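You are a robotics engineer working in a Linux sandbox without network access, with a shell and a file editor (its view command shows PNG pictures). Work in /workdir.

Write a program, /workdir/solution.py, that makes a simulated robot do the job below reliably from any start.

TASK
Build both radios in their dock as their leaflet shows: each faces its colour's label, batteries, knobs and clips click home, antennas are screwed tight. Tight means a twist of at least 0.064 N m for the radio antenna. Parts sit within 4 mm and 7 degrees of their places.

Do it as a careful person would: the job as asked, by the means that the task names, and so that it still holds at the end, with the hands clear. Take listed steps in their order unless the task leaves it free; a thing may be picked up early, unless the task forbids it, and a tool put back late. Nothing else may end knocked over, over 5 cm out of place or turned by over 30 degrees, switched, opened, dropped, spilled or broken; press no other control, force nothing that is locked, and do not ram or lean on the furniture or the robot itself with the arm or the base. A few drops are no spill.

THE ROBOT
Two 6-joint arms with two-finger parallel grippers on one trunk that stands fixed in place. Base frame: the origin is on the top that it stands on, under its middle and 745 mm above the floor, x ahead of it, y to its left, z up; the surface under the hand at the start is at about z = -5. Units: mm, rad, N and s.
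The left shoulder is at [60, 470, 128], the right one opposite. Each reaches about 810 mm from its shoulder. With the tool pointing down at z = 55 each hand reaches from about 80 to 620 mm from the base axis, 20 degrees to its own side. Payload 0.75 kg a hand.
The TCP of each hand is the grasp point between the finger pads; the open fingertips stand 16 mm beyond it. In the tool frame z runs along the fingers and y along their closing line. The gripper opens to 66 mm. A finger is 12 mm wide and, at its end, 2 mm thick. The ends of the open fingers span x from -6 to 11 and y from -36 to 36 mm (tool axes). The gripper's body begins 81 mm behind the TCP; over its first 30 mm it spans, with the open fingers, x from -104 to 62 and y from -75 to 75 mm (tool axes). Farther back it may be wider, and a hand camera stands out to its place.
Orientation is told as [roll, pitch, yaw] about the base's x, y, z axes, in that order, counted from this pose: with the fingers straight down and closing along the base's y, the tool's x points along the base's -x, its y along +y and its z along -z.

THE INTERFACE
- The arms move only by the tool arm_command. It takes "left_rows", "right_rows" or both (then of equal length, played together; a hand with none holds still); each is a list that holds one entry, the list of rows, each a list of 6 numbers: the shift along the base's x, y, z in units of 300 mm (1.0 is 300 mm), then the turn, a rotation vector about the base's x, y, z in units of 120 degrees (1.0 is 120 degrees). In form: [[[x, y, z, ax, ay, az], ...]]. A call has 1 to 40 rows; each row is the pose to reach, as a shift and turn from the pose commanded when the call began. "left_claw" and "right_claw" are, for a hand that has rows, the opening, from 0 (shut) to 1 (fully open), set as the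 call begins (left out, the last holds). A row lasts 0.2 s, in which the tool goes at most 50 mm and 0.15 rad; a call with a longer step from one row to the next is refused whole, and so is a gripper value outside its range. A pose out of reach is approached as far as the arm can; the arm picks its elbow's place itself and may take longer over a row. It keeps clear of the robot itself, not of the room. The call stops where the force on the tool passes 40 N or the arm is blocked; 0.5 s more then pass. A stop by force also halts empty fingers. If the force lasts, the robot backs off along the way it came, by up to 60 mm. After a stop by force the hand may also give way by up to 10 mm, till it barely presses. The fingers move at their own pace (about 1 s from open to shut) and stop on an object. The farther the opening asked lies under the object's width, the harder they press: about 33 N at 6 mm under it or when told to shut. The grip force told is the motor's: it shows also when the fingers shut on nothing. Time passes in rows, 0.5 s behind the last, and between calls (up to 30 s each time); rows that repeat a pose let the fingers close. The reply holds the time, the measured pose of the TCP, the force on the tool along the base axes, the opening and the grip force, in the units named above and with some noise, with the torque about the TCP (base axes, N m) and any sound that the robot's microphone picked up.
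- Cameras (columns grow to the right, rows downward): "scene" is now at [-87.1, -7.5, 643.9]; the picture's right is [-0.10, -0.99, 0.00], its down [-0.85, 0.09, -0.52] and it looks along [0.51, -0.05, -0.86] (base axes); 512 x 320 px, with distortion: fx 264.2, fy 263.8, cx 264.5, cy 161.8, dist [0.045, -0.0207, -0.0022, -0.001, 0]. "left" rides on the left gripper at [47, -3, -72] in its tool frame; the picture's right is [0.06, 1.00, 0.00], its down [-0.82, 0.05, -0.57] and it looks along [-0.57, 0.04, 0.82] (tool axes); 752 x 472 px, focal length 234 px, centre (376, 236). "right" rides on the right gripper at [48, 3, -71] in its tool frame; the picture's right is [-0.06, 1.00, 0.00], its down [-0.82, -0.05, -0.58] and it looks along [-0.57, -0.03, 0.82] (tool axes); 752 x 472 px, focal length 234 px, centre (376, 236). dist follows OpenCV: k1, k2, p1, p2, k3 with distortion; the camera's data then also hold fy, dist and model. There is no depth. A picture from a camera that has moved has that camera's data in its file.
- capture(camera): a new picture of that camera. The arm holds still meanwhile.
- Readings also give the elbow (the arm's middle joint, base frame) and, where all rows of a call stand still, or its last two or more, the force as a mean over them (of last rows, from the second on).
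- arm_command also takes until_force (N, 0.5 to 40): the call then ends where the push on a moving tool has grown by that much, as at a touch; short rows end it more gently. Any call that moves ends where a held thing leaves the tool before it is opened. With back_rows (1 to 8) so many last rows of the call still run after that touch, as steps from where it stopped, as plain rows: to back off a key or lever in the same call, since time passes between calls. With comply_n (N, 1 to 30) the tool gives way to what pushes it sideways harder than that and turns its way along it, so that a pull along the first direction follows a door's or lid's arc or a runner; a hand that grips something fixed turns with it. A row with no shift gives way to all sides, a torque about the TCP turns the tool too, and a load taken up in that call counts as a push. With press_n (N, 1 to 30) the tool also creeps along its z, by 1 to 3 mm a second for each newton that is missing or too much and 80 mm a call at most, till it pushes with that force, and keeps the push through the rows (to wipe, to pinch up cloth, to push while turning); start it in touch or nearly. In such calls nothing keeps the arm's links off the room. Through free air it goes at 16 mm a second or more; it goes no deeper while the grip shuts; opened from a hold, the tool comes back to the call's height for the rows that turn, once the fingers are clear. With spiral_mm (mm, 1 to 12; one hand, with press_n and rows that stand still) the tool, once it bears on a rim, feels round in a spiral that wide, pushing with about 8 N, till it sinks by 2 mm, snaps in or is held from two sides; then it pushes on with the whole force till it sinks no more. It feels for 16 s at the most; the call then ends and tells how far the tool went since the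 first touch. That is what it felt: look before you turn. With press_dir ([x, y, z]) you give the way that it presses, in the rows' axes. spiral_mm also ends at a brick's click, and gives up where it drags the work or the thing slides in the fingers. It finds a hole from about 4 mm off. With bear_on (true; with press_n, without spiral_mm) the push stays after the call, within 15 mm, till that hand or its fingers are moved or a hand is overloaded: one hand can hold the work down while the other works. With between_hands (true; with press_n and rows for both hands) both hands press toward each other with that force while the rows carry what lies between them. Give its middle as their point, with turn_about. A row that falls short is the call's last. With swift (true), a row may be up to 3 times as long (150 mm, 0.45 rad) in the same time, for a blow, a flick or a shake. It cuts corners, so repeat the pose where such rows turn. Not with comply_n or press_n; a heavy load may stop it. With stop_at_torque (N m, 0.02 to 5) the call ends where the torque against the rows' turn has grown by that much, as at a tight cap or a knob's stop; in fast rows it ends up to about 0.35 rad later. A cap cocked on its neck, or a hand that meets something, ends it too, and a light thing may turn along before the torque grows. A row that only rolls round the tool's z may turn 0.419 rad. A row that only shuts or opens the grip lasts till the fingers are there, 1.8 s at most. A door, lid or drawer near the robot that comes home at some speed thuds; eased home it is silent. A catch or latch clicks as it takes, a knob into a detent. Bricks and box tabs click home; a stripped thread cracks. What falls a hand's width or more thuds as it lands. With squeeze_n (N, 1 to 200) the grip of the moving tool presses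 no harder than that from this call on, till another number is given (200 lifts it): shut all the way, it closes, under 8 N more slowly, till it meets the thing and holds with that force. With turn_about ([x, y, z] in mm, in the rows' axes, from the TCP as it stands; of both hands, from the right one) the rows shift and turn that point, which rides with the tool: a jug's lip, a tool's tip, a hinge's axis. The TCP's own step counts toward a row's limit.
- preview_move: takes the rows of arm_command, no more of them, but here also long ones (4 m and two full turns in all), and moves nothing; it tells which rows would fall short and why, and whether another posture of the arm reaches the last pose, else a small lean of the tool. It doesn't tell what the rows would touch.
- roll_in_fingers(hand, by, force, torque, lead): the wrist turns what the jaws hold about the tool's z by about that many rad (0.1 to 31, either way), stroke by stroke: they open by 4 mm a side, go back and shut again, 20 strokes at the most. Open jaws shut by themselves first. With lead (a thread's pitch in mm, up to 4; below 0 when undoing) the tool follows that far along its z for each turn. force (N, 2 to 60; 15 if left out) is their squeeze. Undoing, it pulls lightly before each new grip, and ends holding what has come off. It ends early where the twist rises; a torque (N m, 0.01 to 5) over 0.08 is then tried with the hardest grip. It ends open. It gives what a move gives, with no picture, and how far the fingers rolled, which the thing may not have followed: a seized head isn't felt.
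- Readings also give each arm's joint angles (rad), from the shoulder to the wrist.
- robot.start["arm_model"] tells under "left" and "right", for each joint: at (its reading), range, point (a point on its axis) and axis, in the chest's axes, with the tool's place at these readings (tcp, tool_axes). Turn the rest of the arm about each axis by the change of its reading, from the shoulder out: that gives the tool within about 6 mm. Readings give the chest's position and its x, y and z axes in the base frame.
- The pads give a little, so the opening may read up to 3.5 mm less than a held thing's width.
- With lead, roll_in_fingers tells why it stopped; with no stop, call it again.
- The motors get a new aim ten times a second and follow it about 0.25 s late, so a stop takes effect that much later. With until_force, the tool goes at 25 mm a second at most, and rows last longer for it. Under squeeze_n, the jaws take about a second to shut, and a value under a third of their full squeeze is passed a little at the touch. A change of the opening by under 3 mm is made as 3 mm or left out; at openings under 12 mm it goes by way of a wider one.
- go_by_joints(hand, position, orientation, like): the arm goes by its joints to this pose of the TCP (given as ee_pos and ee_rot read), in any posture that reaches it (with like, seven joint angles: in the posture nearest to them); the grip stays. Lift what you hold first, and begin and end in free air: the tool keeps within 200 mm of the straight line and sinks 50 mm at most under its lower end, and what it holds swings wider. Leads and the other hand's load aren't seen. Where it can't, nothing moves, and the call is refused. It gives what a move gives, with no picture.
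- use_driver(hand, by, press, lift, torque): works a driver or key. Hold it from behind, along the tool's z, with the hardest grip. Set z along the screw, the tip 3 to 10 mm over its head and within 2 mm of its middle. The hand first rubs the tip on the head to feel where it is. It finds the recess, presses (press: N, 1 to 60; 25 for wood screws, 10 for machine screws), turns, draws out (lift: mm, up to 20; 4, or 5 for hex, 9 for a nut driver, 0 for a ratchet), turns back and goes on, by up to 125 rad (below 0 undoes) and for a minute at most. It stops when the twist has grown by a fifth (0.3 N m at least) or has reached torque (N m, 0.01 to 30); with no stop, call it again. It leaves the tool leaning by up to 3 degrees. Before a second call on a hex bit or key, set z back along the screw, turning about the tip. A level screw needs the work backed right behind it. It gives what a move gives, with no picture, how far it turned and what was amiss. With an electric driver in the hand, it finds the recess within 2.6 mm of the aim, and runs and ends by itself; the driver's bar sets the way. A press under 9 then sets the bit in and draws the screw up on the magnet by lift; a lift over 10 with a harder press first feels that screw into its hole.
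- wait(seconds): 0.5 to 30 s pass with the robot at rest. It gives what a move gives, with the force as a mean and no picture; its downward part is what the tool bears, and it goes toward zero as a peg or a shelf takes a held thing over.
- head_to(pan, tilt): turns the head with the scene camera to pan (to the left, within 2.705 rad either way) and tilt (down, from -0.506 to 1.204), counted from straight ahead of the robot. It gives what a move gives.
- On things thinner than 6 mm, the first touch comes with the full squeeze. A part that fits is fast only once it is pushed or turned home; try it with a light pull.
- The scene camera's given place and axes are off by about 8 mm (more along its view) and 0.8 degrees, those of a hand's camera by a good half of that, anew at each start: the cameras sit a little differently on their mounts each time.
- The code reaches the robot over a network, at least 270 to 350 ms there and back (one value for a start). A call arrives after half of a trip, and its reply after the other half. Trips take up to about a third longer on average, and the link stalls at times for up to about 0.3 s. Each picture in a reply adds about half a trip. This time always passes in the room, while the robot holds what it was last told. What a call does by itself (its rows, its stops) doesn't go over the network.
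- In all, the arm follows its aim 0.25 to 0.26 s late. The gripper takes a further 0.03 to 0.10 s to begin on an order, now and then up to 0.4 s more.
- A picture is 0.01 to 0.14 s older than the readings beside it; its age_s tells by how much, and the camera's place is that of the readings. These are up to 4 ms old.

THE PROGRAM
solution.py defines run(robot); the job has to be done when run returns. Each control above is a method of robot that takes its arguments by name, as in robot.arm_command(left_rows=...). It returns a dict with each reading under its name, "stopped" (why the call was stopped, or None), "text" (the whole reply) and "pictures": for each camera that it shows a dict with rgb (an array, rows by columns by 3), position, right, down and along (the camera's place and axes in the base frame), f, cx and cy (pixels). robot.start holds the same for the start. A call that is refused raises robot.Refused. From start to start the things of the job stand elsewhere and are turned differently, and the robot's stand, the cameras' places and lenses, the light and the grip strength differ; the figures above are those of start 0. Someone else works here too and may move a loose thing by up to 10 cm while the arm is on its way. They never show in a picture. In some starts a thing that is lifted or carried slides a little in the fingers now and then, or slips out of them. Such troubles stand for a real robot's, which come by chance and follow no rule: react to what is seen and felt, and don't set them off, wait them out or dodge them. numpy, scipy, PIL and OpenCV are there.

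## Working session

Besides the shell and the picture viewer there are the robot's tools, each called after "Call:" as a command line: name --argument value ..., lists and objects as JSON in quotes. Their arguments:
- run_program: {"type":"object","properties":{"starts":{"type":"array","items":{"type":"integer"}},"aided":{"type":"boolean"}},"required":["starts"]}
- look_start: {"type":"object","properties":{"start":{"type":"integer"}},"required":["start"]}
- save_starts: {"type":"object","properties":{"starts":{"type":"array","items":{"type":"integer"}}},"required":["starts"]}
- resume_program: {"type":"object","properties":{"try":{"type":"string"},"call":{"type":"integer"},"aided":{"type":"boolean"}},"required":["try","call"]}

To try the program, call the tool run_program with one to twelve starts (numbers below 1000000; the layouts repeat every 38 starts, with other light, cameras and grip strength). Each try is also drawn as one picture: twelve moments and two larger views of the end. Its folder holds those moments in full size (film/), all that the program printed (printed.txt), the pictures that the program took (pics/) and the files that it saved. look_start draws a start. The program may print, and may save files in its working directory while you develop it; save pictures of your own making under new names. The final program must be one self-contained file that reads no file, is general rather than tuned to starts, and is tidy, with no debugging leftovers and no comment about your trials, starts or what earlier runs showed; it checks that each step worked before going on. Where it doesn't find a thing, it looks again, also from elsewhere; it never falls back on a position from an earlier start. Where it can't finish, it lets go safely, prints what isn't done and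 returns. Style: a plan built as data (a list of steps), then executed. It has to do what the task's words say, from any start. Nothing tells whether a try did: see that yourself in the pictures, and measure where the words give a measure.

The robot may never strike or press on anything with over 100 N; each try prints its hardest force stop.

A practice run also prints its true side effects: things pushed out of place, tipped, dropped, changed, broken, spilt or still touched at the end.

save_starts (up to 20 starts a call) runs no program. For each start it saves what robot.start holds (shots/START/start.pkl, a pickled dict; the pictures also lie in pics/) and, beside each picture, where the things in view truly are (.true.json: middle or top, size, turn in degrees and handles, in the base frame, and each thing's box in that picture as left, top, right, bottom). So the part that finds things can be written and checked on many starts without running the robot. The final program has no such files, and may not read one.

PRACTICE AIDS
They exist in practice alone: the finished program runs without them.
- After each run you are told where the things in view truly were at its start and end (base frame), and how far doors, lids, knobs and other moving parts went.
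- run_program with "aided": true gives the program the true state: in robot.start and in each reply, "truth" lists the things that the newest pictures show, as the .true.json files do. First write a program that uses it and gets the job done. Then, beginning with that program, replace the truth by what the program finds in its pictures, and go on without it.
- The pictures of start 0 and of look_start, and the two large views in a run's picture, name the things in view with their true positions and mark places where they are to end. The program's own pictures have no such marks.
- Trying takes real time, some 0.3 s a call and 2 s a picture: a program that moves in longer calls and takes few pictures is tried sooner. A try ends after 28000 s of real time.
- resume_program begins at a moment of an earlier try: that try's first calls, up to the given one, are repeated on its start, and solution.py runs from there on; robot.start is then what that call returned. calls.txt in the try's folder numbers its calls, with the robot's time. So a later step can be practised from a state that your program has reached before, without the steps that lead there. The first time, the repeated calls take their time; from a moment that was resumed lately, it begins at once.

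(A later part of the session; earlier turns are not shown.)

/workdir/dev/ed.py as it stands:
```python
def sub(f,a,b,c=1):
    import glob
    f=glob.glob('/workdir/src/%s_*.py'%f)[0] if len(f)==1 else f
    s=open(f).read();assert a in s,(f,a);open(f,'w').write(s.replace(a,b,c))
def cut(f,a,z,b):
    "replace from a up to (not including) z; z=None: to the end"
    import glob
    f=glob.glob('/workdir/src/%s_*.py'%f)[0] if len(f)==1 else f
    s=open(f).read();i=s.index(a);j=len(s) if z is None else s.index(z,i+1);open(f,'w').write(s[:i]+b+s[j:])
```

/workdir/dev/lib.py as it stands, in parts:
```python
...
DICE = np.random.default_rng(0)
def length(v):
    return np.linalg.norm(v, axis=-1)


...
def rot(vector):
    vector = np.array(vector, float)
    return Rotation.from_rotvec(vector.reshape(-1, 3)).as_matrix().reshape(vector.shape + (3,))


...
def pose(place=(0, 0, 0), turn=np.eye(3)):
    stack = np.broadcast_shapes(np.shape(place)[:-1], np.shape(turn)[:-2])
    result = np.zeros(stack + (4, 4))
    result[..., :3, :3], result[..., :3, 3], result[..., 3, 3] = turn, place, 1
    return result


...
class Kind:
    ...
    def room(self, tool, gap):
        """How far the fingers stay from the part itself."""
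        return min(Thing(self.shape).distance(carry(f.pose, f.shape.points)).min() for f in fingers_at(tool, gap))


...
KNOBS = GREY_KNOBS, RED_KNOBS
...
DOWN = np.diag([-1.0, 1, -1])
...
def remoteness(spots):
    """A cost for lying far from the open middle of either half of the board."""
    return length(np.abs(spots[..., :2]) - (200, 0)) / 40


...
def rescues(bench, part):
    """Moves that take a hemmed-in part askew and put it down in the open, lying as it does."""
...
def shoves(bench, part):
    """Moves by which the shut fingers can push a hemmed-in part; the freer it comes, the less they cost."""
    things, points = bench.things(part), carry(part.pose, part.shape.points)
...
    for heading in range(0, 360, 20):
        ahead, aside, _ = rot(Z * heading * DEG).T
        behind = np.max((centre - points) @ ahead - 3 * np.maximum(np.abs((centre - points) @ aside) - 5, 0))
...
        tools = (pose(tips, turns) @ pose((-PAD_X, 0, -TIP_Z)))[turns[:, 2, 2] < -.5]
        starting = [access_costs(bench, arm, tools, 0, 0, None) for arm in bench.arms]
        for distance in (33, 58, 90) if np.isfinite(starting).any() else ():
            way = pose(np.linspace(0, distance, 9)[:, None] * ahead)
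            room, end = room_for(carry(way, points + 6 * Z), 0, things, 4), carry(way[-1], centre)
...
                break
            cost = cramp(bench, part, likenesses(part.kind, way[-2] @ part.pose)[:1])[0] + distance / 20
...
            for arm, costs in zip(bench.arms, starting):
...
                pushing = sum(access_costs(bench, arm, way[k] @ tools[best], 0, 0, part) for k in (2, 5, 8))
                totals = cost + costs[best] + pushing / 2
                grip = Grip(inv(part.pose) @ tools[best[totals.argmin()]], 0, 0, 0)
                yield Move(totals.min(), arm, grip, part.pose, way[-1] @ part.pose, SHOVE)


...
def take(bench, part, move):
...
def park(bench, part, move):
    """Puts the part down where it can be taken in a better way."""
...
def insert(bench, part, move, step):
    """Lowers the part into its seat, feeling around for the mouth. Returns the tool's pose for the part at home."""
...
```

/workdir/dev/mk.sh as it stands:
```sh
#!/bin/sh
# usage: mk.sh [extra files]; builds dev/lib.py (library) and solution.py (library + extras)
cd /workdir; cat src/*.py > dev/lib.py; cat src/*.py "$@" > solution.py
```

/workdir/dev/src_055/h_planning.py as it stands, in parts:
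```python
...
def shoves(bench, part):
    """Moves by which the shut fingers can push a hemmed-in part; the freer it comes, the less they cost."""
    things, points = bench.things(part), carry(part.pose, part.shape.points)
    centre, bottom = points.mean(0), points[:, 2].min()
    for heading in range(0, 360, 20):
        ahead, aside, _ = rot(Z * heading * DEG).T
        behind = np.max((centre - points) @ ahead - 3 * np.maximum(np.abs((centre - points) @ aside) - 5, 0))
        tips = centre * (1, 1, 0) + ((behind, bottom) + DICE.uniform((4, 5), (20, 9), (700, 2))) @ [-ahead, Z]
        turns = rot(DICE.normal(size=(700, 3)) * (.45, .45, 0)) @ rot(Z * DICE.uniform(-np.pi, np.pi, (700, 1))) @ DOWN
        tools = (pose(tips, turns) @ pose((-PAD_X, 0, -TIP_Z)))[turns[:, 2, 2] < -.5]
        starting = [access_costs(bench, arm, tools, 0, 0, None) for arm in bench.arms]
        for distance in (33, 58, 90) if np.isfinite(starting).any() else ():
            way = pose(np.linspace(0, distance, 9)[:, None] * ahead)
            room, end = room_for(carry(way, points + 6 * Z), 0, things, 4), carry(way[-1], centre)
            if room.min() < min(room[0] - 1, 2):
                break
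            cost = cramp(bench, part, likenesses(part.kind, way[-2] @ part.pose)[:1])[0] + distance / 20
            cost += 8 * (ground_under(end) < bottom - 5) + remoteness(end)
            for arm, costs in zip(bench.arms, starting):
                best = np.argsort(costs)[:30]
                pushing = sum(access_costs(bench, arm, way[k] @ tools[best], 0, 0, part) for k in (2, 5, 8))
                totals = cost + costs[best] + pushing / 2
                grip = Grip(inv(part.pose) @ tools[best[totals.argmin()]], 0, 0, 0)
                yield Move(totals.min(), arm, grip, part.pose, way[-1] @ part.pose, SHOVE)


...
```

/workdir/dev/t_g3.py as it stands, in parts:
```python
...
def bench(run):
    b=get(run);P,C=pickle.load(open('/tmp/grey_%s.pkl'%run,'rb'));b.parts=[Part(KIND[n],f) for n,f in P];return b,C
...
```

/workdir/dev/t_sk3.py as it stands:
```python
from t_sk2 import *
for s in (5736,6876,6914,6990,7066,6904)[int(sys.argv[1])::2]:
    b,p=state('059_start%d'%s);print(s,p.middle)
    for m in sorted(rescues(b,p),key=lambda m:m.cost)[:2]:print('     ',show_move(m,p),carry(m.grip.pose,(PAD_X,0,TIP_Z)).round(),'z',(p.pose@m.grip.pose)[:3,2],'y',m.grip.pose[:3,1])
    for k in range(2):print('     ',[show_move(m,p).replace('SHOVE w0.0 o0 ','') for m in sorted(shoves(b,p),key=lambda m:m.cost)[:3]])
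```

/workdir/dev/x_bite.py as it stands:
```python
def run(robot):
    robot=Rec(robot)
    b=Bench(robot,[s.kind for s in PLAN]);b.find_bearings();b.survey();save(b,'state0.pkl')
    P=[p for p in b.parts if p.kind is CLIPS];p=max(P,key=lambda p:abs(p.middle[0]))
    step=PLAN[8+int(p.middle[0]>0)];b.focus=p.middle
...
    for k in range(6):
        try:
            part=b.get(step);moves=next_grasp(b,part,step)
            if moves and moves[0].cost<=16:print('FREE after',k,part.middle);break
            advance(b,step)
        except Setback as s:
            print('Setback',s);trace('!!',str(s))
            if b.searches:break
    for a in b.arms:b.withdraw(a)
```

```bash
cd /workdir && python - <<'E'
import sys;sys.path.insert(0,'dev')
from ed import *
sub('h','''    centre, bottom = points.mean(0), points[:, 2].min()
''','''    centre, bottom, count = points.mean(0), points[:, 2].min(), 1500
    foot = min((arm.base.pose[:2, 3] for arm in bench.arms), key=lambda foot: length(foot - centre[:2]))
''')
sub('h','''(20, 9), (700, 2)))''','''(20, 9), (count, 2)))''')
sub('h','''        turns = rot(DICE.normal(size=(700, 3)) * (.45, .45, 0)) @ rot(Z * DICE.uniform(-np.pi, np.pi, (700, 1))) @ DOWN
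''','''        leans = rot(DICE.normal(size=(count, 3)) * (.45, .45, 0))
        turns = leans @ rot(Z * DICE.uniform(-np.pi, np.pi, (count, 1))) @ DOWN
''')
sub('h','''            if room.min() < min(room[0] - 1, 2):
''','''            from_foot = np.minimum(length(way[:, :2, 3] + centre[:2] - foot), 190)
            if room.min() < min(room[0] - 1, 2) or from_foot.min() < from_foot[0] - 2:
''')
sub('h','''bottom - 5) + remoteness(end)''','''bottom - 5) + remoteness(end) + (from_foot[0] - from_foot[-1]) / 5''')
sub('h','''np.argsort(costs)[:30]''','''np.argsort(costs)[:60]''')
sub('dev/x_bite.py','''    for k in range(6):''','''    for q in [q for q in b.parts if q.kind in KNOBS and length(q.middle-p.middle)<80]:
        m=min(rescues(b,q),key=lambda m:m.cost);take(b,q,m);park(b,q,m)
    for k in range(6):''')
E
sh dev/both.sh t_sk3.py | grep -v "inf r RESC"; sh dev/both.sh t_bite.py | sed 's/SHOVE w0.0 o0/SH/; s/bite \[[^]]*\]//g'; sh dev/mk.sh dev/x_aid.py dev/x_bite.py
```

```text
5736 [378.42 -24.34   4.09]
      ['46.8 r by [-6. 32.]', '48.9 r by [-16. -29.]', '49.6 r by [-29. -50.]']
      ['46.3 r by [-6. 32.]', '49.7 r by [-16. -29.]', '56.1 r by [ 6. 32.]']
6914 [378.62 -23.71   3.71]
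      ['47.2 r by [-6. 32.]', '50.8 r by [-16. -29.]', '58.0 r by [16. 29.]']
      ['47.1 r by [-6. 32.]', '51.4 r by [-16. -29.]', '56.4 r by [ 6. 32.]']
7066 [378.51 -23.99   3.6 ]
      ['26.8 r by [-29. -50.]', '38.7 r by [-6. 32.]', '46.0 r by [16. 89.]']
      ['38.6 r by [-6. 32.]', '46.4 r by [16. 89.]', '47.6 r by [-16. -29.]']
6876 [377.99 -24.26   3.9 ]
      ['28.2 r by [-45. -78.]', '31.7 r by [-29. -50.]', '46.4 r by [-6. 32.]']
      ['45.9 r by [16. 89.]', '46.4 r by [-6. 32.]', '48.2 r by [-16. -29.]']
6990 [378.38 -24.35   3.72]
      ['47.3 r by [-6. 32.]', '48.2 r by [-16. -29.]', '55.8 r by [ 6. 32.]']
      ['41.1 r by [-29. -50.]', '46.1 r by [-6. 32.]', '48.5 r by [-16. -29.]']
6904 [-348.15   24.59    4.12]
      15.5 l RESC w24.0 o36 bite [4.5 4. ] play 5.3 [ 0.  6. 38.] z [-0.23  0.11 -0.97] y [0.99 0.   0.1 ]
      15.8 l RESC w24.0 o36 bite [4.5 4. ] play 4.2 [ 0.  6. 38.] z [-0.23  0.1  -0.97] y [0.98 0.   0.21]
      ['50.0 l by [ 25. -21.]', '50.1 l by [ 31. -11.]', '52.4 l by [-16.  29.]']
      ['17.5 l by [ 85. -31.]', '49.7 l by [ 25. -21.]', '50.0 l by [ 31. -11.]']
16 battery [-38.  83.   8.] 16.6 l SH by [-90.   0.] 3s
16 clip [-281.   99.    3.] 23.4 l RESC w30.0 o42  play 3.2 | 11.6 l SH by [31. 11.] 4s
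18 battery [-370.   26.    8.] 22.2 l RESC w48.0 o54  play 2.4 5s
18 red knob [-406.  -64.   -4.] 49.0 l SH by [ 6. 32.] 6s
20 battery [75. 88.  8.] 22.7 r RESC w48.0 o60  play 3.6 | 14.7 r SH by [58.  0.] 4s
26 battery [-32. -96.   8.] 16.5 r SH by [-58.   0.] 3s
26 clip [-347.   24.    4.] 15.8 l RESC w24.0 o36  play 4.4 | 55.6 l SH by [-16.  29.] 7s
34 battery [  15. -104.    9.] 27.9 r RESC w48.0 o60  play 3.3 | 23.8 r SH by [-90.   0.] 5s
34 red knob [403. 118.  -2.] 15.3 r park w14.2 o26  play 6.1 | 13.8 r RESC w17.0 o29  play 5.5 | 56.9 r SH by [25. 21.] 4s
36 clip [379. -24.   4.] 41.7 r SH by [-6. 32.] 8s
13 battery [41. 94.  8.] 27.1 l RESC w48.0 o60  play 2.7 | 21.9 r SH by [25. 21.] 3s
17 battery [346. -69.   8.] 18.4 r RESC w48.0 o60  play 5.2 | 10.5 r SH by [-44. -37.] 5s
29 battery [ 74. -92.   9.] 29.6 r RESC w48.0 o60  play 2.2 | 32.0 l SH by [58.  0.] 4s
```

```bash
cd /workdir && ls dev src && wc -l src/*.py dev/final_055.py.txt && diff -r src dev/src_055
```

```text
dev:
both.sh
cal0.py
calib.pkl
clean.sh
crops.py
ed.py
final_041.py.txt
final_042.py.txt
final_045.py.txt
final_046.py.txt
final_047.py.txt
final_055.py.txt
fing0.py
kin0.py
lib.py
lib0.py
mk.sh
mk0.sh
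model0.py
mont.py
plot.py
probe.py.txt
rep.sh
rep2.sh
rs.sh
seq.py
src_042
src_055
t_13.py
t_14.py
t_21.py
t_25.py
t_29.py
t_30.py
t_36.py
t_36b.py
t_36c.py
t_48.py
t_48b.py
t_48c.py
t_48d.py
t_48e.py
t_48f.py
t_48g.py
t_48h.py
t_48i.py
t_58.py
t_59.py
t_a.py
t_ant.py
t_bat.py
t_bite.py
t_cmd.py
t_conf.py
t_d18.py
t_det.py
t_early.py
t_fit.py
t_fv.py
t_fw.py
t_g.py
t_g2.py
t_g3.py
t_g4.py
t_g5.py
t_g6.py
t_g7.py
t_gc.py
t_gc2.py
t_gd.py
t_gd2.py
t_gd3.py
t_hk.py
t_inhand.py
t_ins.py
t_k.py
t_l.py
t_l2.py
t_last.py
t_lay.py
t_leaf.py
t_leaf2.py
t_leaf3.py
t_m.py
t_mem.py
t_mkb.py
t_mv.py
t_n.py
t_n2.py
t_nk.py
t_nk2.py
t_nk3.py
t_nk4.py
t_nk5.py
t_o.py
t_om.py
t_p.py
t_pl.py
t_pl2.py
t_pl3.py
t_plan.py
t_q.py
t_r.py
t_rec.py
t_ref.py
t_reg.py
t_sag.py
t_sat.py
t_self.py
t_sk.py
t_sk2.py
t_sk3.py
t_slip.py
t_slip2.py
t_stroke.py
t_u.py
t_ub.py
t_un.py
t_un2.py
t_v.py
t_w.py
t_way.py
tab.py
tools.py
top.py
un.py
vis0.py
vs.py
x1.py
x2.py
x_aid.py
x_bite.py
x_drop.py
x_guard.py
x_nook.py
x_short.py
x_stroke.py
x_survey.py
x_weak.py

src:
a_geometry.py
b_shapes.py
c_vision.py
d_arm.py
e_room.py
f_finding.py
g_bench.py
h_planning.py
i_skills.py
j_job.py
   203 src/a_geometry.py
   137 src/b_shapes.py
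   227 src/c_vision.py
   237 src/d_arm.py
   156 src/e_room.py
   270 src/f_finding.py
   367 src/g_bench.py
   192 src/h_planning.py
   261 src/i_skills.py
   117 src/j_job.py
  2116 dev/final_055.py.txt
  4283 total
diff -r src/b_shapes.py dev/src_055/b_shapes.py
106d105
< EDGEWISE = [(3, 12), (4.5, 6), (3, 6)]
119c118
<              + grips(X, 24, [(0, 9, 38), (0, 9, 20)], EDGEWISE, 4, [s * t for s in SIDES for t in (45, 70, 95)]))
---
>              + grips(X, 24, [(0, 9, 38), (0, 9, 20)], SHALLOW[1::2], 4, [s * t for s in SIDES for t in (45, 70, 95)]))
diff -r src/e_room.py dev/src_055/e_room.py
33,34c33,34
< GUARDED = Thing(Shape(*[lathe(22 * x, 22 * y, [(-160, 85), (-38, 85)], NONE, 14, 30) for x in SIDES for y in SIDES],
<                       *[lathe(0, 0, [(-160, r), (top, r)], NONE, 12, 30) for top, r in ((-39, 108), (70, 60))]))
---
> GUARDED = Thing(Shape(*[lathe(0, 0, [(-160, radius), (top, radius)], NONE, 12, 30)
>                         for top, radius in ((-41, 111), (70, 60))]))
diff -r src/h_planning.py dev/src_055/h_planning.py
9c9
< SKEW_ANGLES = np.array(list(itertools.product(range(-24, 25, 6), (-8, 0, 8), range(-18, 19, 6)))) * DEG
---
> SKEW_ANGLES = np.array([(x, 0, z) for x in (0, -12, 12, -24, 24) for z in (0, -18, 18)]) * DEG
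11,12d10
< PAD = np.array([(x, 0, TIP_Z - depth) for x in (-2, PAD_X, 9) for depth in range(16)])
< PAD_CORE = PAD[(PAD[:, 0] == PAD_X) & (PAD[:, 2] <= TIP_Z - 3)]  # where a pad has a sure hold
129,136d126
< def fit_costs(part, tools, width, opening):
<     """For each tool pose, how narrowly the open pads pass the part; inf if they graze it or one of them misses it."""
<     passing, shut = (np.array([part.distance(carry(tools, points + s * Y * gap / 2)).min(1) for s in SIDES])
<                      for points, gap in ((PAD, opening), (PAD_CORE, width - 4)))
<     play = passing.min(0)
<     return np.where((play > 2) & (shut.max(0) < 0), 18 / np.clip(play, 2, 6), np.inf)
< 
< 
140c130
<     for width, opening in {grip[1:3] for grip in part.kind.grips}:
---
>     for arm, (width, opening) in itertools.product(bench.arms, {grip[1:3] for grip in part.kind.grips}):
143,152c133,139
<         own_costs = np.resize(15 * length(SKEW_ANGLES), len(tools)) + width / 8
<         usable = DICE.permutation(np.flatnonzero((np.abs(tools[:, 2, 1]) < .45) & (tools[:, 2, 2] < -.5)))[:8000]
<         tools, own_costs = tools[usable], own_costs[usable] + fit_costs(part, tools[usable], width, opening)
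<         tools, own_costs = tools[own_costs < np.inf], own_costs[own_costs < np.inf]
<         for arm in bench.arms:
<             costs = own_costs + access_costs(bench, arm, tools, width, opening, part)
<             for k in np.argsort(costs)[:min(np.isfinite(costs).sum(), 8)]:
<                 grip = Grip(inv(part.pose) @ tools[k], width + 2.5, opening, 0)
<                 ending = onward + access_costs(bench, arm, stops @ grip.pose, width, opening, part)
<                 yield Move(costs[k] + ending.min() / 2, arm, grip, part.pose, stops[ending.argmin()], RESCUE)
---
>         costs = np.resize(15 * length(SKEW_ANGLES), len(tools)) + width / 8 + 36 / (opening - width)
>         usable = (np.abs(tools[:, 2, 1]) < .45) & (tools[:, 2, 2] < -.5)
>         tools, costs = tools[usable], costs[usable] + access_costs(bench, arm, tools[usable], width, opening, part)
>         if np.isfinite(costs).any():
>             grip = Grip(inv(part.pose) @ tools[costs.argmin()], width + 2.5, opening, 0)
>             ending = onward + access_costs(bench, arm, stops @ grip.pose, width, opening, part)
>             yield Move(costs.min() + ending.min() / 2, arm, grip, part.pose, stops[ending.argmin()], RESCUE)
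158,159c145
<     centre, bottom, count = points.mean(0), points[:, 2].min(), 1500
<     foot = min((arm.base.pose[:2, 3] for arm in bench.arms), key=lambda foot: length(foot - centre[:2]))
---
>     centre, bottom = points.mean(0), points[:, 2].min()
163,165c149,150
<         tips = centre * (1, 1, 0) + ((behind, bottom) + DICE.uniform((4, 5), (20, 9), (count, 2))) @ [-ahead, Z]
<         leans = rot(DICE.normal(size=(count, 3)) * (.45, .45, 0))
<         turns = leans @ rot(Z * DICE.uniform(-np.pi, np.pi, (count, 1))) @ DOWN
---
>         tips = centre * (1, 1, 0) + ((behind, bottom) + DICE.uniform((4, 5), (20, 9), (700, 2))) @ [-ahead, Z]
>         turns = rot(DICE.normal(size=(700, 3)) * (.45, .45, 0)) @ rot(Z * DICE.uniform(-np.pi, np.pi, (700, 1))) @ DOWN
171,172c156
<             from_foot = np.minimum(length(way[:, :2, 3] + centre[:2] - foot), 190)
<             if room.min() < min(room[0] - 1, 2) or from_foot.min() < from_foot[0] - 2:
---
>             if room.min() < min(room[0] - 1, 2):
175c159
<             cost += 8 * (ground_under(end) < bottom - 5) + remoteness(end) + (from_foot[0] - from_foot[-1]) / 5
---
>             cost += 8 * (ground_under(end) < bottom - 5) + remoteness(end)
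177c161
<                 best = np.argsort(costs)[:60]
---
>                 best = np.argsort(costs)[:30]
diff -r src/i_skills.py dev/src_055/i_skills.py
21c21
<         if length(carry(arm.tool, PINCH) - carry(tool, PINCH)) > (3 if move.purpose == RESCUE else 5):
---
>         if length(carry(arm.tool, PINCH) - carry(tool, PINCH)) > 5:
97,99c97
<     check_hold(arm, move)
<     least_share = .75 if hung else 0 if move.purpose == RESCUE else .35  # a part taken askew turns toward the pads
<     tool = see_load(bench, arm, None, least_share) @ move.end @ arm.grasp
---
>     tool = see_load(bench, arm, least_share=.75 if hung else .35) @ move.end @ arm.grasp
```

```bash
cd /workdir && cat dev/mk.sh dev/clean.sh dev/both.sh; cat dev/t_bite.py; cat dev/x_bite.py
```

```text
#!/bin/sh
# usage: mk.sh [extra files]; builds dev/lib.py (library) and solution.py (library + extras)
cd /workdir; cat src/*.py > dev/lib.py; cat src/*.py "$@" > solution.py
#!/bin/sh
# builds the final solution.py without the debugging lines
cd /workdir; cat src/*.py | grep -v '# DEBUG$' | python -c "
import sys,re
s=sys.stdin.read()
s=s.replace('''    except Setback as setback:
        free_hand''','''    except Setback:
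        free_hand''')
s=re.sub(r'\n{4,}','\n\n\n',s)
open('solution.py','w').write(s)"
python -c "import ast;ast.parse(open('/workdir/solution.py').read())"; wc -l solution.py
#!/bin/sh
cd /workdir; cat src/*.py > dev/lib.py; cd dev; export OMP_NUM_THREADS=1; (python $1 0 > /tmp/a1 2>&1 & python $1 1 > /tmp/a2 2>&1; wait); cat /tmp/a1 /tmp/a2
from tools import *
def bite_of(shape,g,width):
    d=np.arange(0,14,.5);pts=np.array([[(PAD_X,s*(width/2-2.5),TIP_Z-k) for k in d] for s in SIDES])
    return ((Thing(shape).distance(carry(g,pts))<0)*d).max(1)
def play_of(shape,g,opening):
    return min(Thing(shape).distance(carry(backed(g,k),hand_balls(opening)[1][:,:3])).min() for k in (0,2,4,6,8,10,13))
def show_move(m,p):
    w=m.grip.width-2.5*(m.purpose==RESCUE)
    return '%.1f %s %s w%.1f o%.0f'%(m.cost,m.arm.name[0],['seat','park','RESC','SHOVE'][m.purpose],w,m.grip.opening)+(' bite %s play %.1f'%(bite_of(p.shape,m.grip.pose,w),play_of(p.shape,m.grip.pose,m.grip.opening)) if m.purpose!=SHOVE else ' by %s'%(m.end-m.start)[:2,3].round())
if __name__=='__main__':
  for s in range(38)[int(sys.argv[1])::2]:
    b=true_bench(s)
    for kind in (YELLOW_BODY,BLUE_BODY,BATTERIES,GREY_KNOBS,RED_KNOBS,CLIPS):
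        P=[p for p in b.parts if p.kind is kind]
        for p in P:
            if hold_costs(b,p,likenesses(kind,p.pose)).min()>12:
                step=[x for x in PLAN if x.kind is kind][0]
                t=time.time();ms=next_grasp(b,p,step)+sorted(rescues(b,p),key=lambda m:m.cost)[:1]+sorted(shoves(b,p),key=lambda m:m.cost)[:1]
                print(s,kind.name,p.middle.round(),' | '.join(show_move(m,p) for m in ms),'%.0fs'%(time.time()-t),flush=True)
        for p in P:
            if 'body' in kind.name:side=1 if kind is BLUE_BODY else -1;p.pose=pose(POCKETS[side]);b.radios[side]=p
            else:b.parts.remove(p)
def run(robot):
    robot=Rec(robot)
    b=Bench(robot,[s.kind for s in PLAN]);b.find_bearings();b.survey();save(b,'state0.pkl')
    P=[p for p in b.parts if p.kind is CLIPS];p=max(P,key=lambda p:abs(p.middle[0]))
    step=PLAN[8+int(p.middle[0]>0)];b.focus=p.middle
    for q in [q for q in b.parts if q.kind in KNOBS and length(q.middle-p.middle)<80]:
        m=min(rescues(b,q),key=lambda m:m.cost);take(b,q,m);park(b,q,m)
    for k in range(6):
        try:
            part=b.get(step);moves=next_grasp(b,part,step)
            if moves and moves[0].cost<=16:print('FREE after',k,part.middle);break
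            advance(b,step)
        except Setback as s:
            print('Setback',s);trace('!!',str(s))
            if b.searches:break
    for a in b.arms:b.withdraw(a)
```

```bash
cd /workdir && cat src/h_planning.py src/e_room.py
```

```text
# ---------------------------------------------------------------- choosing grasps

REGRASP_COST = 12.0
SPINS = spin(Z * np.arange(0, 360, 15)[:, None] * DEG)
SPOTS = [(x, y, 0) for x in range(-350, 351, 25) for y in range(-90, 111, 20)]
HOOKS = [pose((s * 325, -30, 7), rot(Z * turn)) @ pose(Y * 2) for s in SIDES for turn in (0, np.pi)]
SKEW_ANGLES = np.array(list(itertools.product(range(-24, 25, 6), (-8, 0, 8), range(-18, 19, 6)))) * DEG
SKEWS = pose(PINCH, rot(SKEW_ANGLES)) @ pose(-PINCH)
PAD = np.array([(x, 0, TIP_Z - depth) for x in (-2, PAD_X, 9) for depth in range(16)])
PAD_CORE = PAD[(PAD[:, 0] == PAD_X) & (PAD[:, 2] <= TIP_Z - 3)]  # where a pad has a sure hold
SEAT, PARK, RESCUE, SHOVE = range(4)  # what a move is for
Move = namedtuple("Move", "cost arm grip start end purpose")


def likenesses(kind, frame):
    """The poses in which a part fills the same room as in this one; the first has a round part's x level."""
    if not kind.round:
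        return frame[None]
    axis = frame[:3, 2]
    across = unit(np.cross(Z if abs(axis[2]) < .98 else Y, axis))
    return pose(frame[:3, 3], np.stack([across, np.cross(axis, across), axis], 1)) @ SPINS


def parking_poses(bench, part, count, rests):
    """Free places where a part can be put down, tilted as in one of the rests; the same ones are tried each time."""
    dice, shape, things = np.random.default_rng(count), part.shape, bench.things(part)
    between_arms = [(x, y, z) for x in range(-60, 61, 20) for y, z in ((-88, 0), (-165, TABLE_Z), (-200, TABLE_Z))]
    turns = dice.choice(SPINS[:, :3, :3], 8 * count) @ dice.choice(rests, 8 * count)
    frames = resting(shape, turns, dice.choice(SPOTS + between_arms * 4, 8 * count))
    points = carry(frames, shape.points)
    on_board = BOARD.distance(points * (1, 1, 0) - 5 * Z)
    level = ((on_board < -3).all(1) | (on_board > 10).all(1)) & (ground_under(points) <= 0).all(1)
    return frames[level & (room_for(points + Z * 12, 0, things, 11) >= 11)][:count]


def access_costs(bench, arm, tools, width, opening, part):
    """For each tool pose, how awkward it is to come open along the fingers and leave shut upward; inf if impossible."""
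    costs = np.full(len(tools), np.inf)
    alive = np.flatnonzero(within_limits(arm.model.joints(tools))) if len(tools) else []
    if not len(alive):
        return costs
    tools, things = tools[alive], bench.things(part)
    away = arm.eased(np.array([backed(tools, 20), backed(tools, STAND_OFF), lifted(tools, LIFT)]))
    joints = arm.model.joints(np.array([tools, *away]))
    room = np.where(within_limits(joints).all(0) & (np.abs(joints - joints[0]).max((0, 2)) < .8), 8.0, 0)
    for station, gap in ((0, opening), (0, width), (1, opening), (2, opening), (3, width)):
        free = room > 1
        if free.any():
            room[free] = np.minimum(room[free], arm_room(arm, joints[station, free], hand_balls(gap), things, 8))
    slack = np.maximum(np.minimum(joints - LOWEST, HIGHEST - joints).min((0, 2)), 0)
    awkward = 5 / np.maximum(room - .7, .1) + .15 / (slack + .08) + (1 + tools[:, 2, 2]) * 2 + 1 / joints[0, :, 2] ** 2
    for barred in bench.barred:
        awkward += 20 * np.exp(-length(change(barred, tools) / np.repeat([90, .3], 3)) ** 2)
    costs[alive] = np.where((room > 1) & (awkward < 40), awkward, np.inf)
    return costs


def hold_costs(bench, part, frames, lean=78):
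    """The cost of holding the part at each pose, with each arm, by each grip; the tool leans so far at most."""
    poses, widths, openings, own_costs = (np.array(column) for column in zip(*part.kind.grips))
    tools = frames[:, None] @ poses
    usable = (-tools[..., 2, 2] > np.cos(lean * DEG)) & (np.abs(tools[..., 2, 1]) < (.3 if part.kind.round else .75))
    costs = np.full((len(frames), 2, len(poses)), np.inf)
    for (k, arm), (width, opening) in itertools.product(enumerate(bench.arms), set(zip(widths, openings))):
        chosen = usable & (widths == width) & (openings == opening)
        costs[:, k][chosen] = access_costs(bench, arm, tools[chosen], width, opening, part)
    return costs + own_costs + 4 * np.abs(tools[:, None, :, 2, 1])


def next_grasp(bench, part, step):
    """The first move of the best chain of grasps that ends with the part set straight down into its seat, if any."""
    starts, goals = likenesses(part.kind, part.pose), likenesses(part.kind, bench.seat(step))
    taking, seating = hold_costs(bench, part, starts), 3 * hold_costs(bench, part, goals, 8)
    if not np.isfinite(taking).any():
        return []
    over_mouth = lifted(goals, step.mouth + 8)[:, None] @ [grip.pose for grip in part.kind.grips]
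    stretch = np.stack([LOWEST[2] + .08 - arm.model.joints(over_mouth)[..., 2] for arm in bench.arms], 1).clip(0)
    rests = [rot(X * tilt * DEG) for tilt in part.kind.rests[:1] * 2 + part.kind.rests]
    if abs(part.pose[2, 0]) > .98 and not part.kind.round:
        rests.append(part.pose[:3, :3])
    hooks = [hook for hook in HOOKS if part.kind is CLIPS and bench.is_free(part, hook)]
    for count, most_stretch in ((0, .04), (120, .04), (600, .2)):
        finishing = np.where(stretch < most_stretch, seating + 400 * stretch, np.inf)
        ends, leaving = goals, finishing
        if count:
            stops = np.array([*parking_poses(bench, part, count, rests), *hooks])
            ends, stopping = np.concatenate([goals, stops]), hold_costs(bench, part, stops)
            for _ in range(4):
                onward = (stopping + leaving.min(0)).min((1, 2), keepdims=True)
                leaving = np.concatenate([finishing, stopping + onward + REGRASP_COST])
            leaving[len(goals):] += (length(stops[:, :3, 3] - part.middle) / 80)[:, None, None]
        totals = taking.min(0) + leaving.min(0)
        if np.isfinite(totals).any():
            a, g = np.unravel_index(totals.argmin(), totals.shape)
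            start, end, grip = taking[:, a, g].argmin(), leaving[:, a, g].argmin(), part.kind.grips[g]
            purpose = SEAT if end < len(goals) else PARK
            return [Move(taking[start, a, g], bench.arms[a], grip, starts[start], ends[end], purpose)]
    return []


def cramp(bench, part, frames):
    """How hard it is to take the part at each of these poses."""
    return np.minimum(np.sort(hold_costs(bench, part, frames).reshape(len(frames), -1))[:, :12], 40).mean(1)


def remoteness(spots):
    """A cost for lying far from the open middle of either half of the board."""
    return length(np.abs(spots[..., :2]) - (200, 0)) / 40


def open_places(bench, part, frame):
    """Poses in which the part lies as in this one, but in the open, and what each costs."""
    stops = parking_poses(bench, part, 60, [frame[:3, :3]])
    spots = carry(stops, [part.shape.middle])[:, 0]
    return stops, cramp(bench, part, stops) + length(spots - part.middle) / 80 + remoteness(spots)


def way_out(bench, part, move):
    """Where a part is put down after its move has failed: where it was, unless that is hemmed in or off the board."""
    if move.purpose != RESCUE and ground_under(carry(move.start, part.shape.points)).min() >= 0:
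        return move.start
    stops, costs = open_places(bench, part, move.start)
    costs += access_costs(bench, move.arm, stops @ move.grip.pose, move.grip.width, move.grip.opening, part)
    return stops[costs.argmin()] if np.isfinite(costs).any() else move.start


def fit_costs(part, tools, width, opening):
    """For each tool pose, how narrowly the open pads pass the part; inf if they graze it or one of them misses it."""
    passing, shut = (np.array([part.distance(carry(tools, points + s * Y * gap / 2)).min(1) for s in SIDES])
                     for points, gap in ((PAD, opening), (PAD_CORE, width - 4)))
    play = passing.min(0)
    return np.where((play > 2) & (shut.max(0) < 0), 18 / np.clip(play, 2, 6), np.inf)


def rescues(bench, part):
    """Moves that take a hemmed-in part askew and put it down in the open, lying as it does."""
    frames, (stops, onward) = likenesses(part.kind, part.pose), open_places(bench, part, part.pose)
    for width, opening in {grip[1:3] for grip in part.kind.grips}:
        poses = np.array([grip.pose for grip in part.kind.grips if grip[1:3] == (width, opening)])
        tools = (frames[:, None, None] @ poses[:, None] @ SKEWS).reshape(-1, 4, 4)
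        own_costs = np.resize(15 * length(SKEW_ANGLES), len(tools)) + width / 8
        usable = DICE.permutation(np.flatnonzero((np.abs(tools[:, 2, 1]) < .45) & (tools[:, 2, 2] < -.5)))[:8000]
        tools, own_costs = tools[usable], own_costs[usable] + fit_costs(part, tools[usable], width, opening)
        tools, own_costs = tools[own_costs < np.inf], own_costs[own_costs < np.inf]
        for arm in bench.arms:
            costs = own_costs + access_costs(bench, arm, tools, width, opening, part)
            for k in np.argsort(costs)[:min(np.isfinite(costs).sum(), 8)]:
                grip = Grip(inv(part.pose) @ tools[k], width + 2.5, opening, 0)
                ending = onward + access_costs(bench, arm, stops @ grip.pose, width, opening, part)
                yield Move(costs[k] + ending.min() / 2, arm, grip, part.pose, stops[ending.argmin()], RESCUE)


def shoves(bench, part):
    """Moves by which the shut fingers can push a hemmed-in part; the freer it comes, the less they cost."""
    things, points = bench.things(part), carry(part.pose, part.shape.points)
    centre, bottom, count = points.mean(0), points[:, 2].min(), 1500
    foot = min((arm.base.pose[:2, 3] for arm in bench.arms), key=lambda foot: length(foot - centre[:2]))
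    for heading in range(0, 360, 20):
        ahead, aside, _ = rot(Z * heading * DEG).T
        behind = np.max((centre - points) @ ahead - 3 * np.maximum(np.abs((centre - points) @ aside) - 5, 0))
        tips = centre * (1, 1, 0) + ((behind, bottom) + DICE.uniform((4, 5), (20, 9), (count, 2))) @ [-ahead, Z]
        leans = rot(DICE.normal(size=(count, 3)) * (.45, .45, 0))
        turns = leans @ rot(Z * DICE.uniform(-np.pi, np.pi, (count, 1))) @ DOWN
        tools = (pose(tips, turns) @ pose((-PAD_X, 0, -TIP_Z)))[turns[:, 2, 2] < -.5]
        starting = [access_costs(bench, arm, tools, 0, 0, None) for arm in bench.arms]
        for distance in (33, 58, 90) if np.isfinite(starting).any() else ():
            way = pose(np.linspace(0, distance, 9)[:, None] * ahead)
            room, end = room_for(carry(way, points + 6 * Z), 0, things, 4), carry(way[-1], centre)
            from_foot = np.minimum(length(way[:, :2, 3] + centre[:2] - foot), 190)
            if room.min() < min(room[0] - 1, 2) or from_foot.min() < from_foot[0] - 2:
                break
            cost = cramp(bench, part, likenesses(part.kind, way[-2] @ part.pose)[:1])[0] + distance / 20
            cost += 8 * (ground_under(end) < bottom - 5) + remoteness(end) + (from_foot[0] - from_foot[-1]) / 5
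            for arm, costs in zip(bench.arms, starting):
                best = np.argsort(costs)[:60]
                pushing = sum(access_costs(bench, arm, way[k] @ tools[best], 0, 0, part) for k in (2, 5, 8))
                totals = cost + costs[best] + pushing / 2
                grip = Grip(inv(part.pose) @ tools[best[totals.argmin()]], 0, 0, 0)
                yield Move(totals.min(), arm, grip, part.pose, way[-1] @ part.pose, SHOVE)


def next_move(bench, part, step):
    """An easy grasp if there is one; else the least awkward of a grasp, a rescue and a shove."""
    moves = next_grasp(bench, part, step)
    if not moves or moves[0].cost > 16:
        moves += [move for move in (*rescues(bench, part), *shoves(bench, part)) if move.cost < np.inf]
    if not moves:
        bench.forget(part)
        raise Setback("there is no way to take the " + part.kind.name)
    return min(moves, key=lambda move: move.cost)


# ---------------------------------------------------------------- keeping clear

def finger_balls():
    """Balls (x, y, z, radius) on the skin of a finger; y counts outward from the pad."""
    sections = np.array([(-70, -25, 25, 6, 30), (-50, -31, 30, 6, 28), (-35, -26, 24, 5, 25),
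                         (-15, -16.5, 16.5, 3, 17), (0, -9, 13, 1.2, 10), (16, -2, 9, 0, 2.5)])
    balls = []
    for z in (16, 12, 8, 4, 0, -5, -10, -15, -22, -29, -36, -44, -52, -61):
        x0, x1, y0, y1 = (np.interp(z, sections[:, 0], column) for column in sections.T[1:])
        spacing = 6 - (z - 16) / 10
        across = [(x, y) for x in np.linspace(x0, x1, int((x1 - x0) / spacing) + 2) for y in (y0, y1)]
        along = [(x, y) for x in (x0, x1) for y in np.linspace(y0, y1, int((y1 - y0) / spacing) + 2)[1:-1]]
        balls += [(x, y, z, 0) for x, y in across + along]
    return np.array(balls)


FINGER_BALLS = finger_balls()
HAND_BALLS = np.array([(x, y, -85, 20) for x in (-22, 0, 22) for y in np.linspace(-63, 63, 7)]
                      + [(x, y, -115, 29) for x in (-54, -79, -104) for y in (-13, 13)]
                      + [(0, 0, z, 40) for z in (-115, -145, -175, -205)] + [(47, 0, -82, 19)])
FOREARM_SHARES, FOREARM_RADIUS = np.linspace(0, .9, 8)[:, None], 42.0
TRUNK = Shape(lathe(0, 0, [(-20, 58), (50, 58)], spacing=30), lathe(0, 0, [(0, 35), (700, 35)], spacing=30))
ARM_BASE = Shape(box((-200, 0), (-107, 107), (-150, -107), spacing=50),
                 box((0, 107), (-107, 107), (-129, -128), DARK, spacing=50),
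                 *[box(x, y, (-150, -126), DARK, spacing=50)
                   for x, y in (((104, 110), (-110, 110)), ((0, 110), (104, 110)), ((0, 110), (-110, -104)))],
                 lathe(0, 0, [(-128, 112), (-115, 112), (-98, 90)], DARK, spacing=30, sides=8),
                 *[lathe(0, 0, [(-128, radius), (top, radius)], spacing=30) for top, radius in ((-47, 78), (50, 58))])

# where the robot does not let a hand go, seen from that arm's shoulder
GUARDED = Thing(Shape(*[lathe(22 * x, 22 * y, [(-160, 85), (-38, 85)], NONE, 14, 30) for x in SIDES for y in SIDES],
                      *[lathe(0, 0, [(-160, r), (top, r)], NONE, 12, 30) for top, r in ((-39, 108), (70, 60))]))


def hand_balls(gap, load=None, grasp=None):
    """Groups of balls that stand for the hand, and for the shape that it holds by that grasp, in the tool's frame."""
    fingers = np.vstack([(FINGER_BALLS + (0, gap / 2, 0, 0)) * (1, s, 1, 1) for s in SIDES])
    groups = [HAND_BALLS, fingers[fingers[:, 2] > -12], fingers[fingers[:, 2] <= -12]]
    return groups + ([np.pad(carry(inv(grasp), load.points), ((0, 0), (0, 1)))] if load else [])


def room_for(centres, radii, things, within):
    """For each set of balls, how far it stays from the table and the things, up to `within`."""
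    room = np.minimum((centres[..., 2] - radii).min(-1) - TABLE_Z, within)
    reach, columns = within + np.max(radii), np.ascontiguousarray(centres.swapaxes(1, 2))
    low, high = columns.min(2), columns.max(2)
    for thing in things:
        corners = carry(thing.pose, list(itertools.product(*zip(thing.shape.low, thing.shape.high))))
        near = (room > -25) & (low < corners.max(0) + reach).all(1) & (high > corners.min(0) - reach).all(1)
        if near.any():
            room[near] = np.minimum(room[near], (thing.distance(centres[near], reach) - radii).min(-1))
    return room


def hand_room(tools, balls, things, within=15.0):
    room = np.full(len(tools), float(within))
    for group in balls:
        open_ = room > -25
        room[open_] = np.minimum(room[open_], room_for(carry(tools[open_], group[:, :3]), group[:, 3], things, within))
    return room


def forearm(arm, joints):
    elbows, wrists = arm.model.elbow(joints), carry(arm.model.tool(joints), [-Z * HAND])
    return elbows[:, None] * (1 - FOREARM_SHARES) + wrists * FOREARM_SHARES


def arm_room(arm, joints, balls, things, within=15.0):
    """For each posture, how far the hand and the forearm stay from the things and from the arm's own base."""
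    if len(joints) > 1000:
        return np.concatenate([arm_room(arm, half, balls, things, within) for half in np.array_split(joints, 2)])
    room = np.minimum(hand_room(arm.model.tool(joints), balls, things, within),
                      room_for(forearm(arm, joints), FOREARM_RADIUS, things, within))
    tools, hand = links(joints)[1], np.vstack(balls[:3])
    near = length(tools[:, :2, 3]) < 270
    if near.any():
        from_guard = GUARDED.distance(carry(tools[near], hand[:, :3]), 50) - hand[:, 3]
        room[near] = np.minimum(room[near], 2 * from_guard.min(1))
    return room


def arm_as_things(arm):
    """Coarse hulls around an arm's links, for the other arm to keep off."""
    star = np.array(list(itertools.product((-1, 1), repeat=3))) * .85
    balls, elbow = np.vstack(hand_balls(arm.gap)), arm.model.elbow(arm.joints)
    hand = carry(arm.tool, (balls[:, None, :3] + star * (balls[:, None, 3:] + 3)).reshape(-1, 3))
    limbs = [np.vstack([end + star * FOREARM_RADIUS for end in (elbow, other)])
             for other in (carry(arm.tool, -Z * HAND), arm.model.shoulder()[:3, 3])]
    return [Thing(Shape(Solid(corners, spacing=30))) for corners in [hand] + limbs]


def low_ways(arm, goal, count=500):
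    """Ways to the goal for a load that should not have far to fall; the lowest and shortest come first."""
    shares, by_joints = np.linspace(0, 1, 21), arm.model.tool(np.linspace(arm.joints, goal, 21))
    start, end = by_joints[[0, -1]]
    a, b, ways = start[:3, 3], end[:3, 3], []
    for k in range(count):
        bends = a + np.sort(DICE.uniform(-.3, 1.3, (2, 1)), 0).clip(0, 1) * (b - a)
        bends += DICE.uniform((-140, -140, 0), (140, 140, 170), (2, 3)) * DICE.uniform(0, 1, 3) * min(k / 100, 1)
        corners = np.array([a, *bends, b])
        marks = np.r_[0, np.cumsum(length(np.diff(corners, axis=0)) + 1)]
        places = np.stack([np.interp(shares * marks[-1], marks, column) for column in corners.T], 1)
        turns = (by_joints if k % 2 else moved(start, shares[:, None] * change(start, end)))[:, :3, :3]
        ways.append(((marks[-1] + 300) * places[:, 2].mean(), pose(places, turns)))
    joints = arm.model.joints(arm.eased(np.array([way for _, way in sorted(ways, key=lambda way: way[0])])))
    joints[:, 0], joints[:, -1] = arm.joints, goal
    return joints[within_limits(joints[:, 2:-2]).all(1) & (np.abs(np.diff(joints, axis=1)).max((1, 2)) < .45), 1:]


def find_way(arm, goal, balls, things):
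    """Joint angles to pass on a free way to the goal, or None."""
    ends = np.array([arm.joints, goal])
    room_at_ends = np.minimum(arm_room(arm, ends, balls, things, 20) - 1.5, 18)
    tips = arm.model.tool(ends)[:, :3, 3]

    def clear(joints):
        away = length(arm.model.tool(joints)[:, None, :3, 3] - tips)
        needed = np.minimum((room_at_ends + .15 * np.maximum(away - 10, 0)).min(1), 18)
        return (within_limits(joints) | (away.min(1) < 60)) & (arm_room(arm, joints, balls, things, 20) >= needed)

    def free(a, b):
        return clear(np.linspace(a, b, int(np.max(np.abs(b - a) * (6, 6, 5, 2, 2.5, 1.3)) * 6) + 2)).all()

    def raised(joints, by):
        higher = arm.model.joints(moved(arm.model.tool(joints), np.r_[Z * by, 0, 0, 0]))
        higher[[3, 5]] = np.where(np.abs(higher - joints)[[3, 5]].max() < 1, higher[[3, 5]], joints[[3, 5]])
        return higher.clip(*EASY_RANGE)

    if arm.load:
        ways = low_ways(arm, goal)
        for station in (9, 4, 14, 1, 17, 7, 12):
            ways = ways[clear(ways[:, station])] if len(ways) else ways
        for way in ways[:20]:
            if all(free(a, b) for a, b in zip([ends[0], *way], way)):
                return way
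    if free(*ends):
        return [goal]
    for up, down in ((60, 0), (0, 60), (60, 60), (130, 0), (0, 130), (130, 60), (60, 130), (130, 130), (220, 220)):
        corners = [ends[0], raised(ends[0], up), raised(goal, down), goal]
        if all(free(a, b) for a, b in zip(corners, corners[1:])):
            return corners[1:]
    trees = [[[end]] for end in ends]
    for k in range(1500):
        tree, other = trees[k % 2], trees[1 - k % 2]
        branch = tree[DICE.integers(len(tree))]
        twig = (raised(branch[-1], DICE.uniform(0, 200))
                + DICE.normal(size=6) * (.2, .1, .1, .3, .1, .6) * DICE.uniform()
                + DICE.uniform(-.3, .4) * np.array([0, -1, 1, 0, 0, 0])).clip(*EASY_RANGE)
        if free(branch[-1], twig):
            tree.append([*branch, twig])
            for onward in sorted(other, key=lambda onward: length(onward[-1] - twig) + len(onward))[:2]:
                if free(twig, onward[-1]):
                    return (onward + tree[-1][::-1] if k % 2 else tree[-1] + onward[::-1])[1:]
    return None
```

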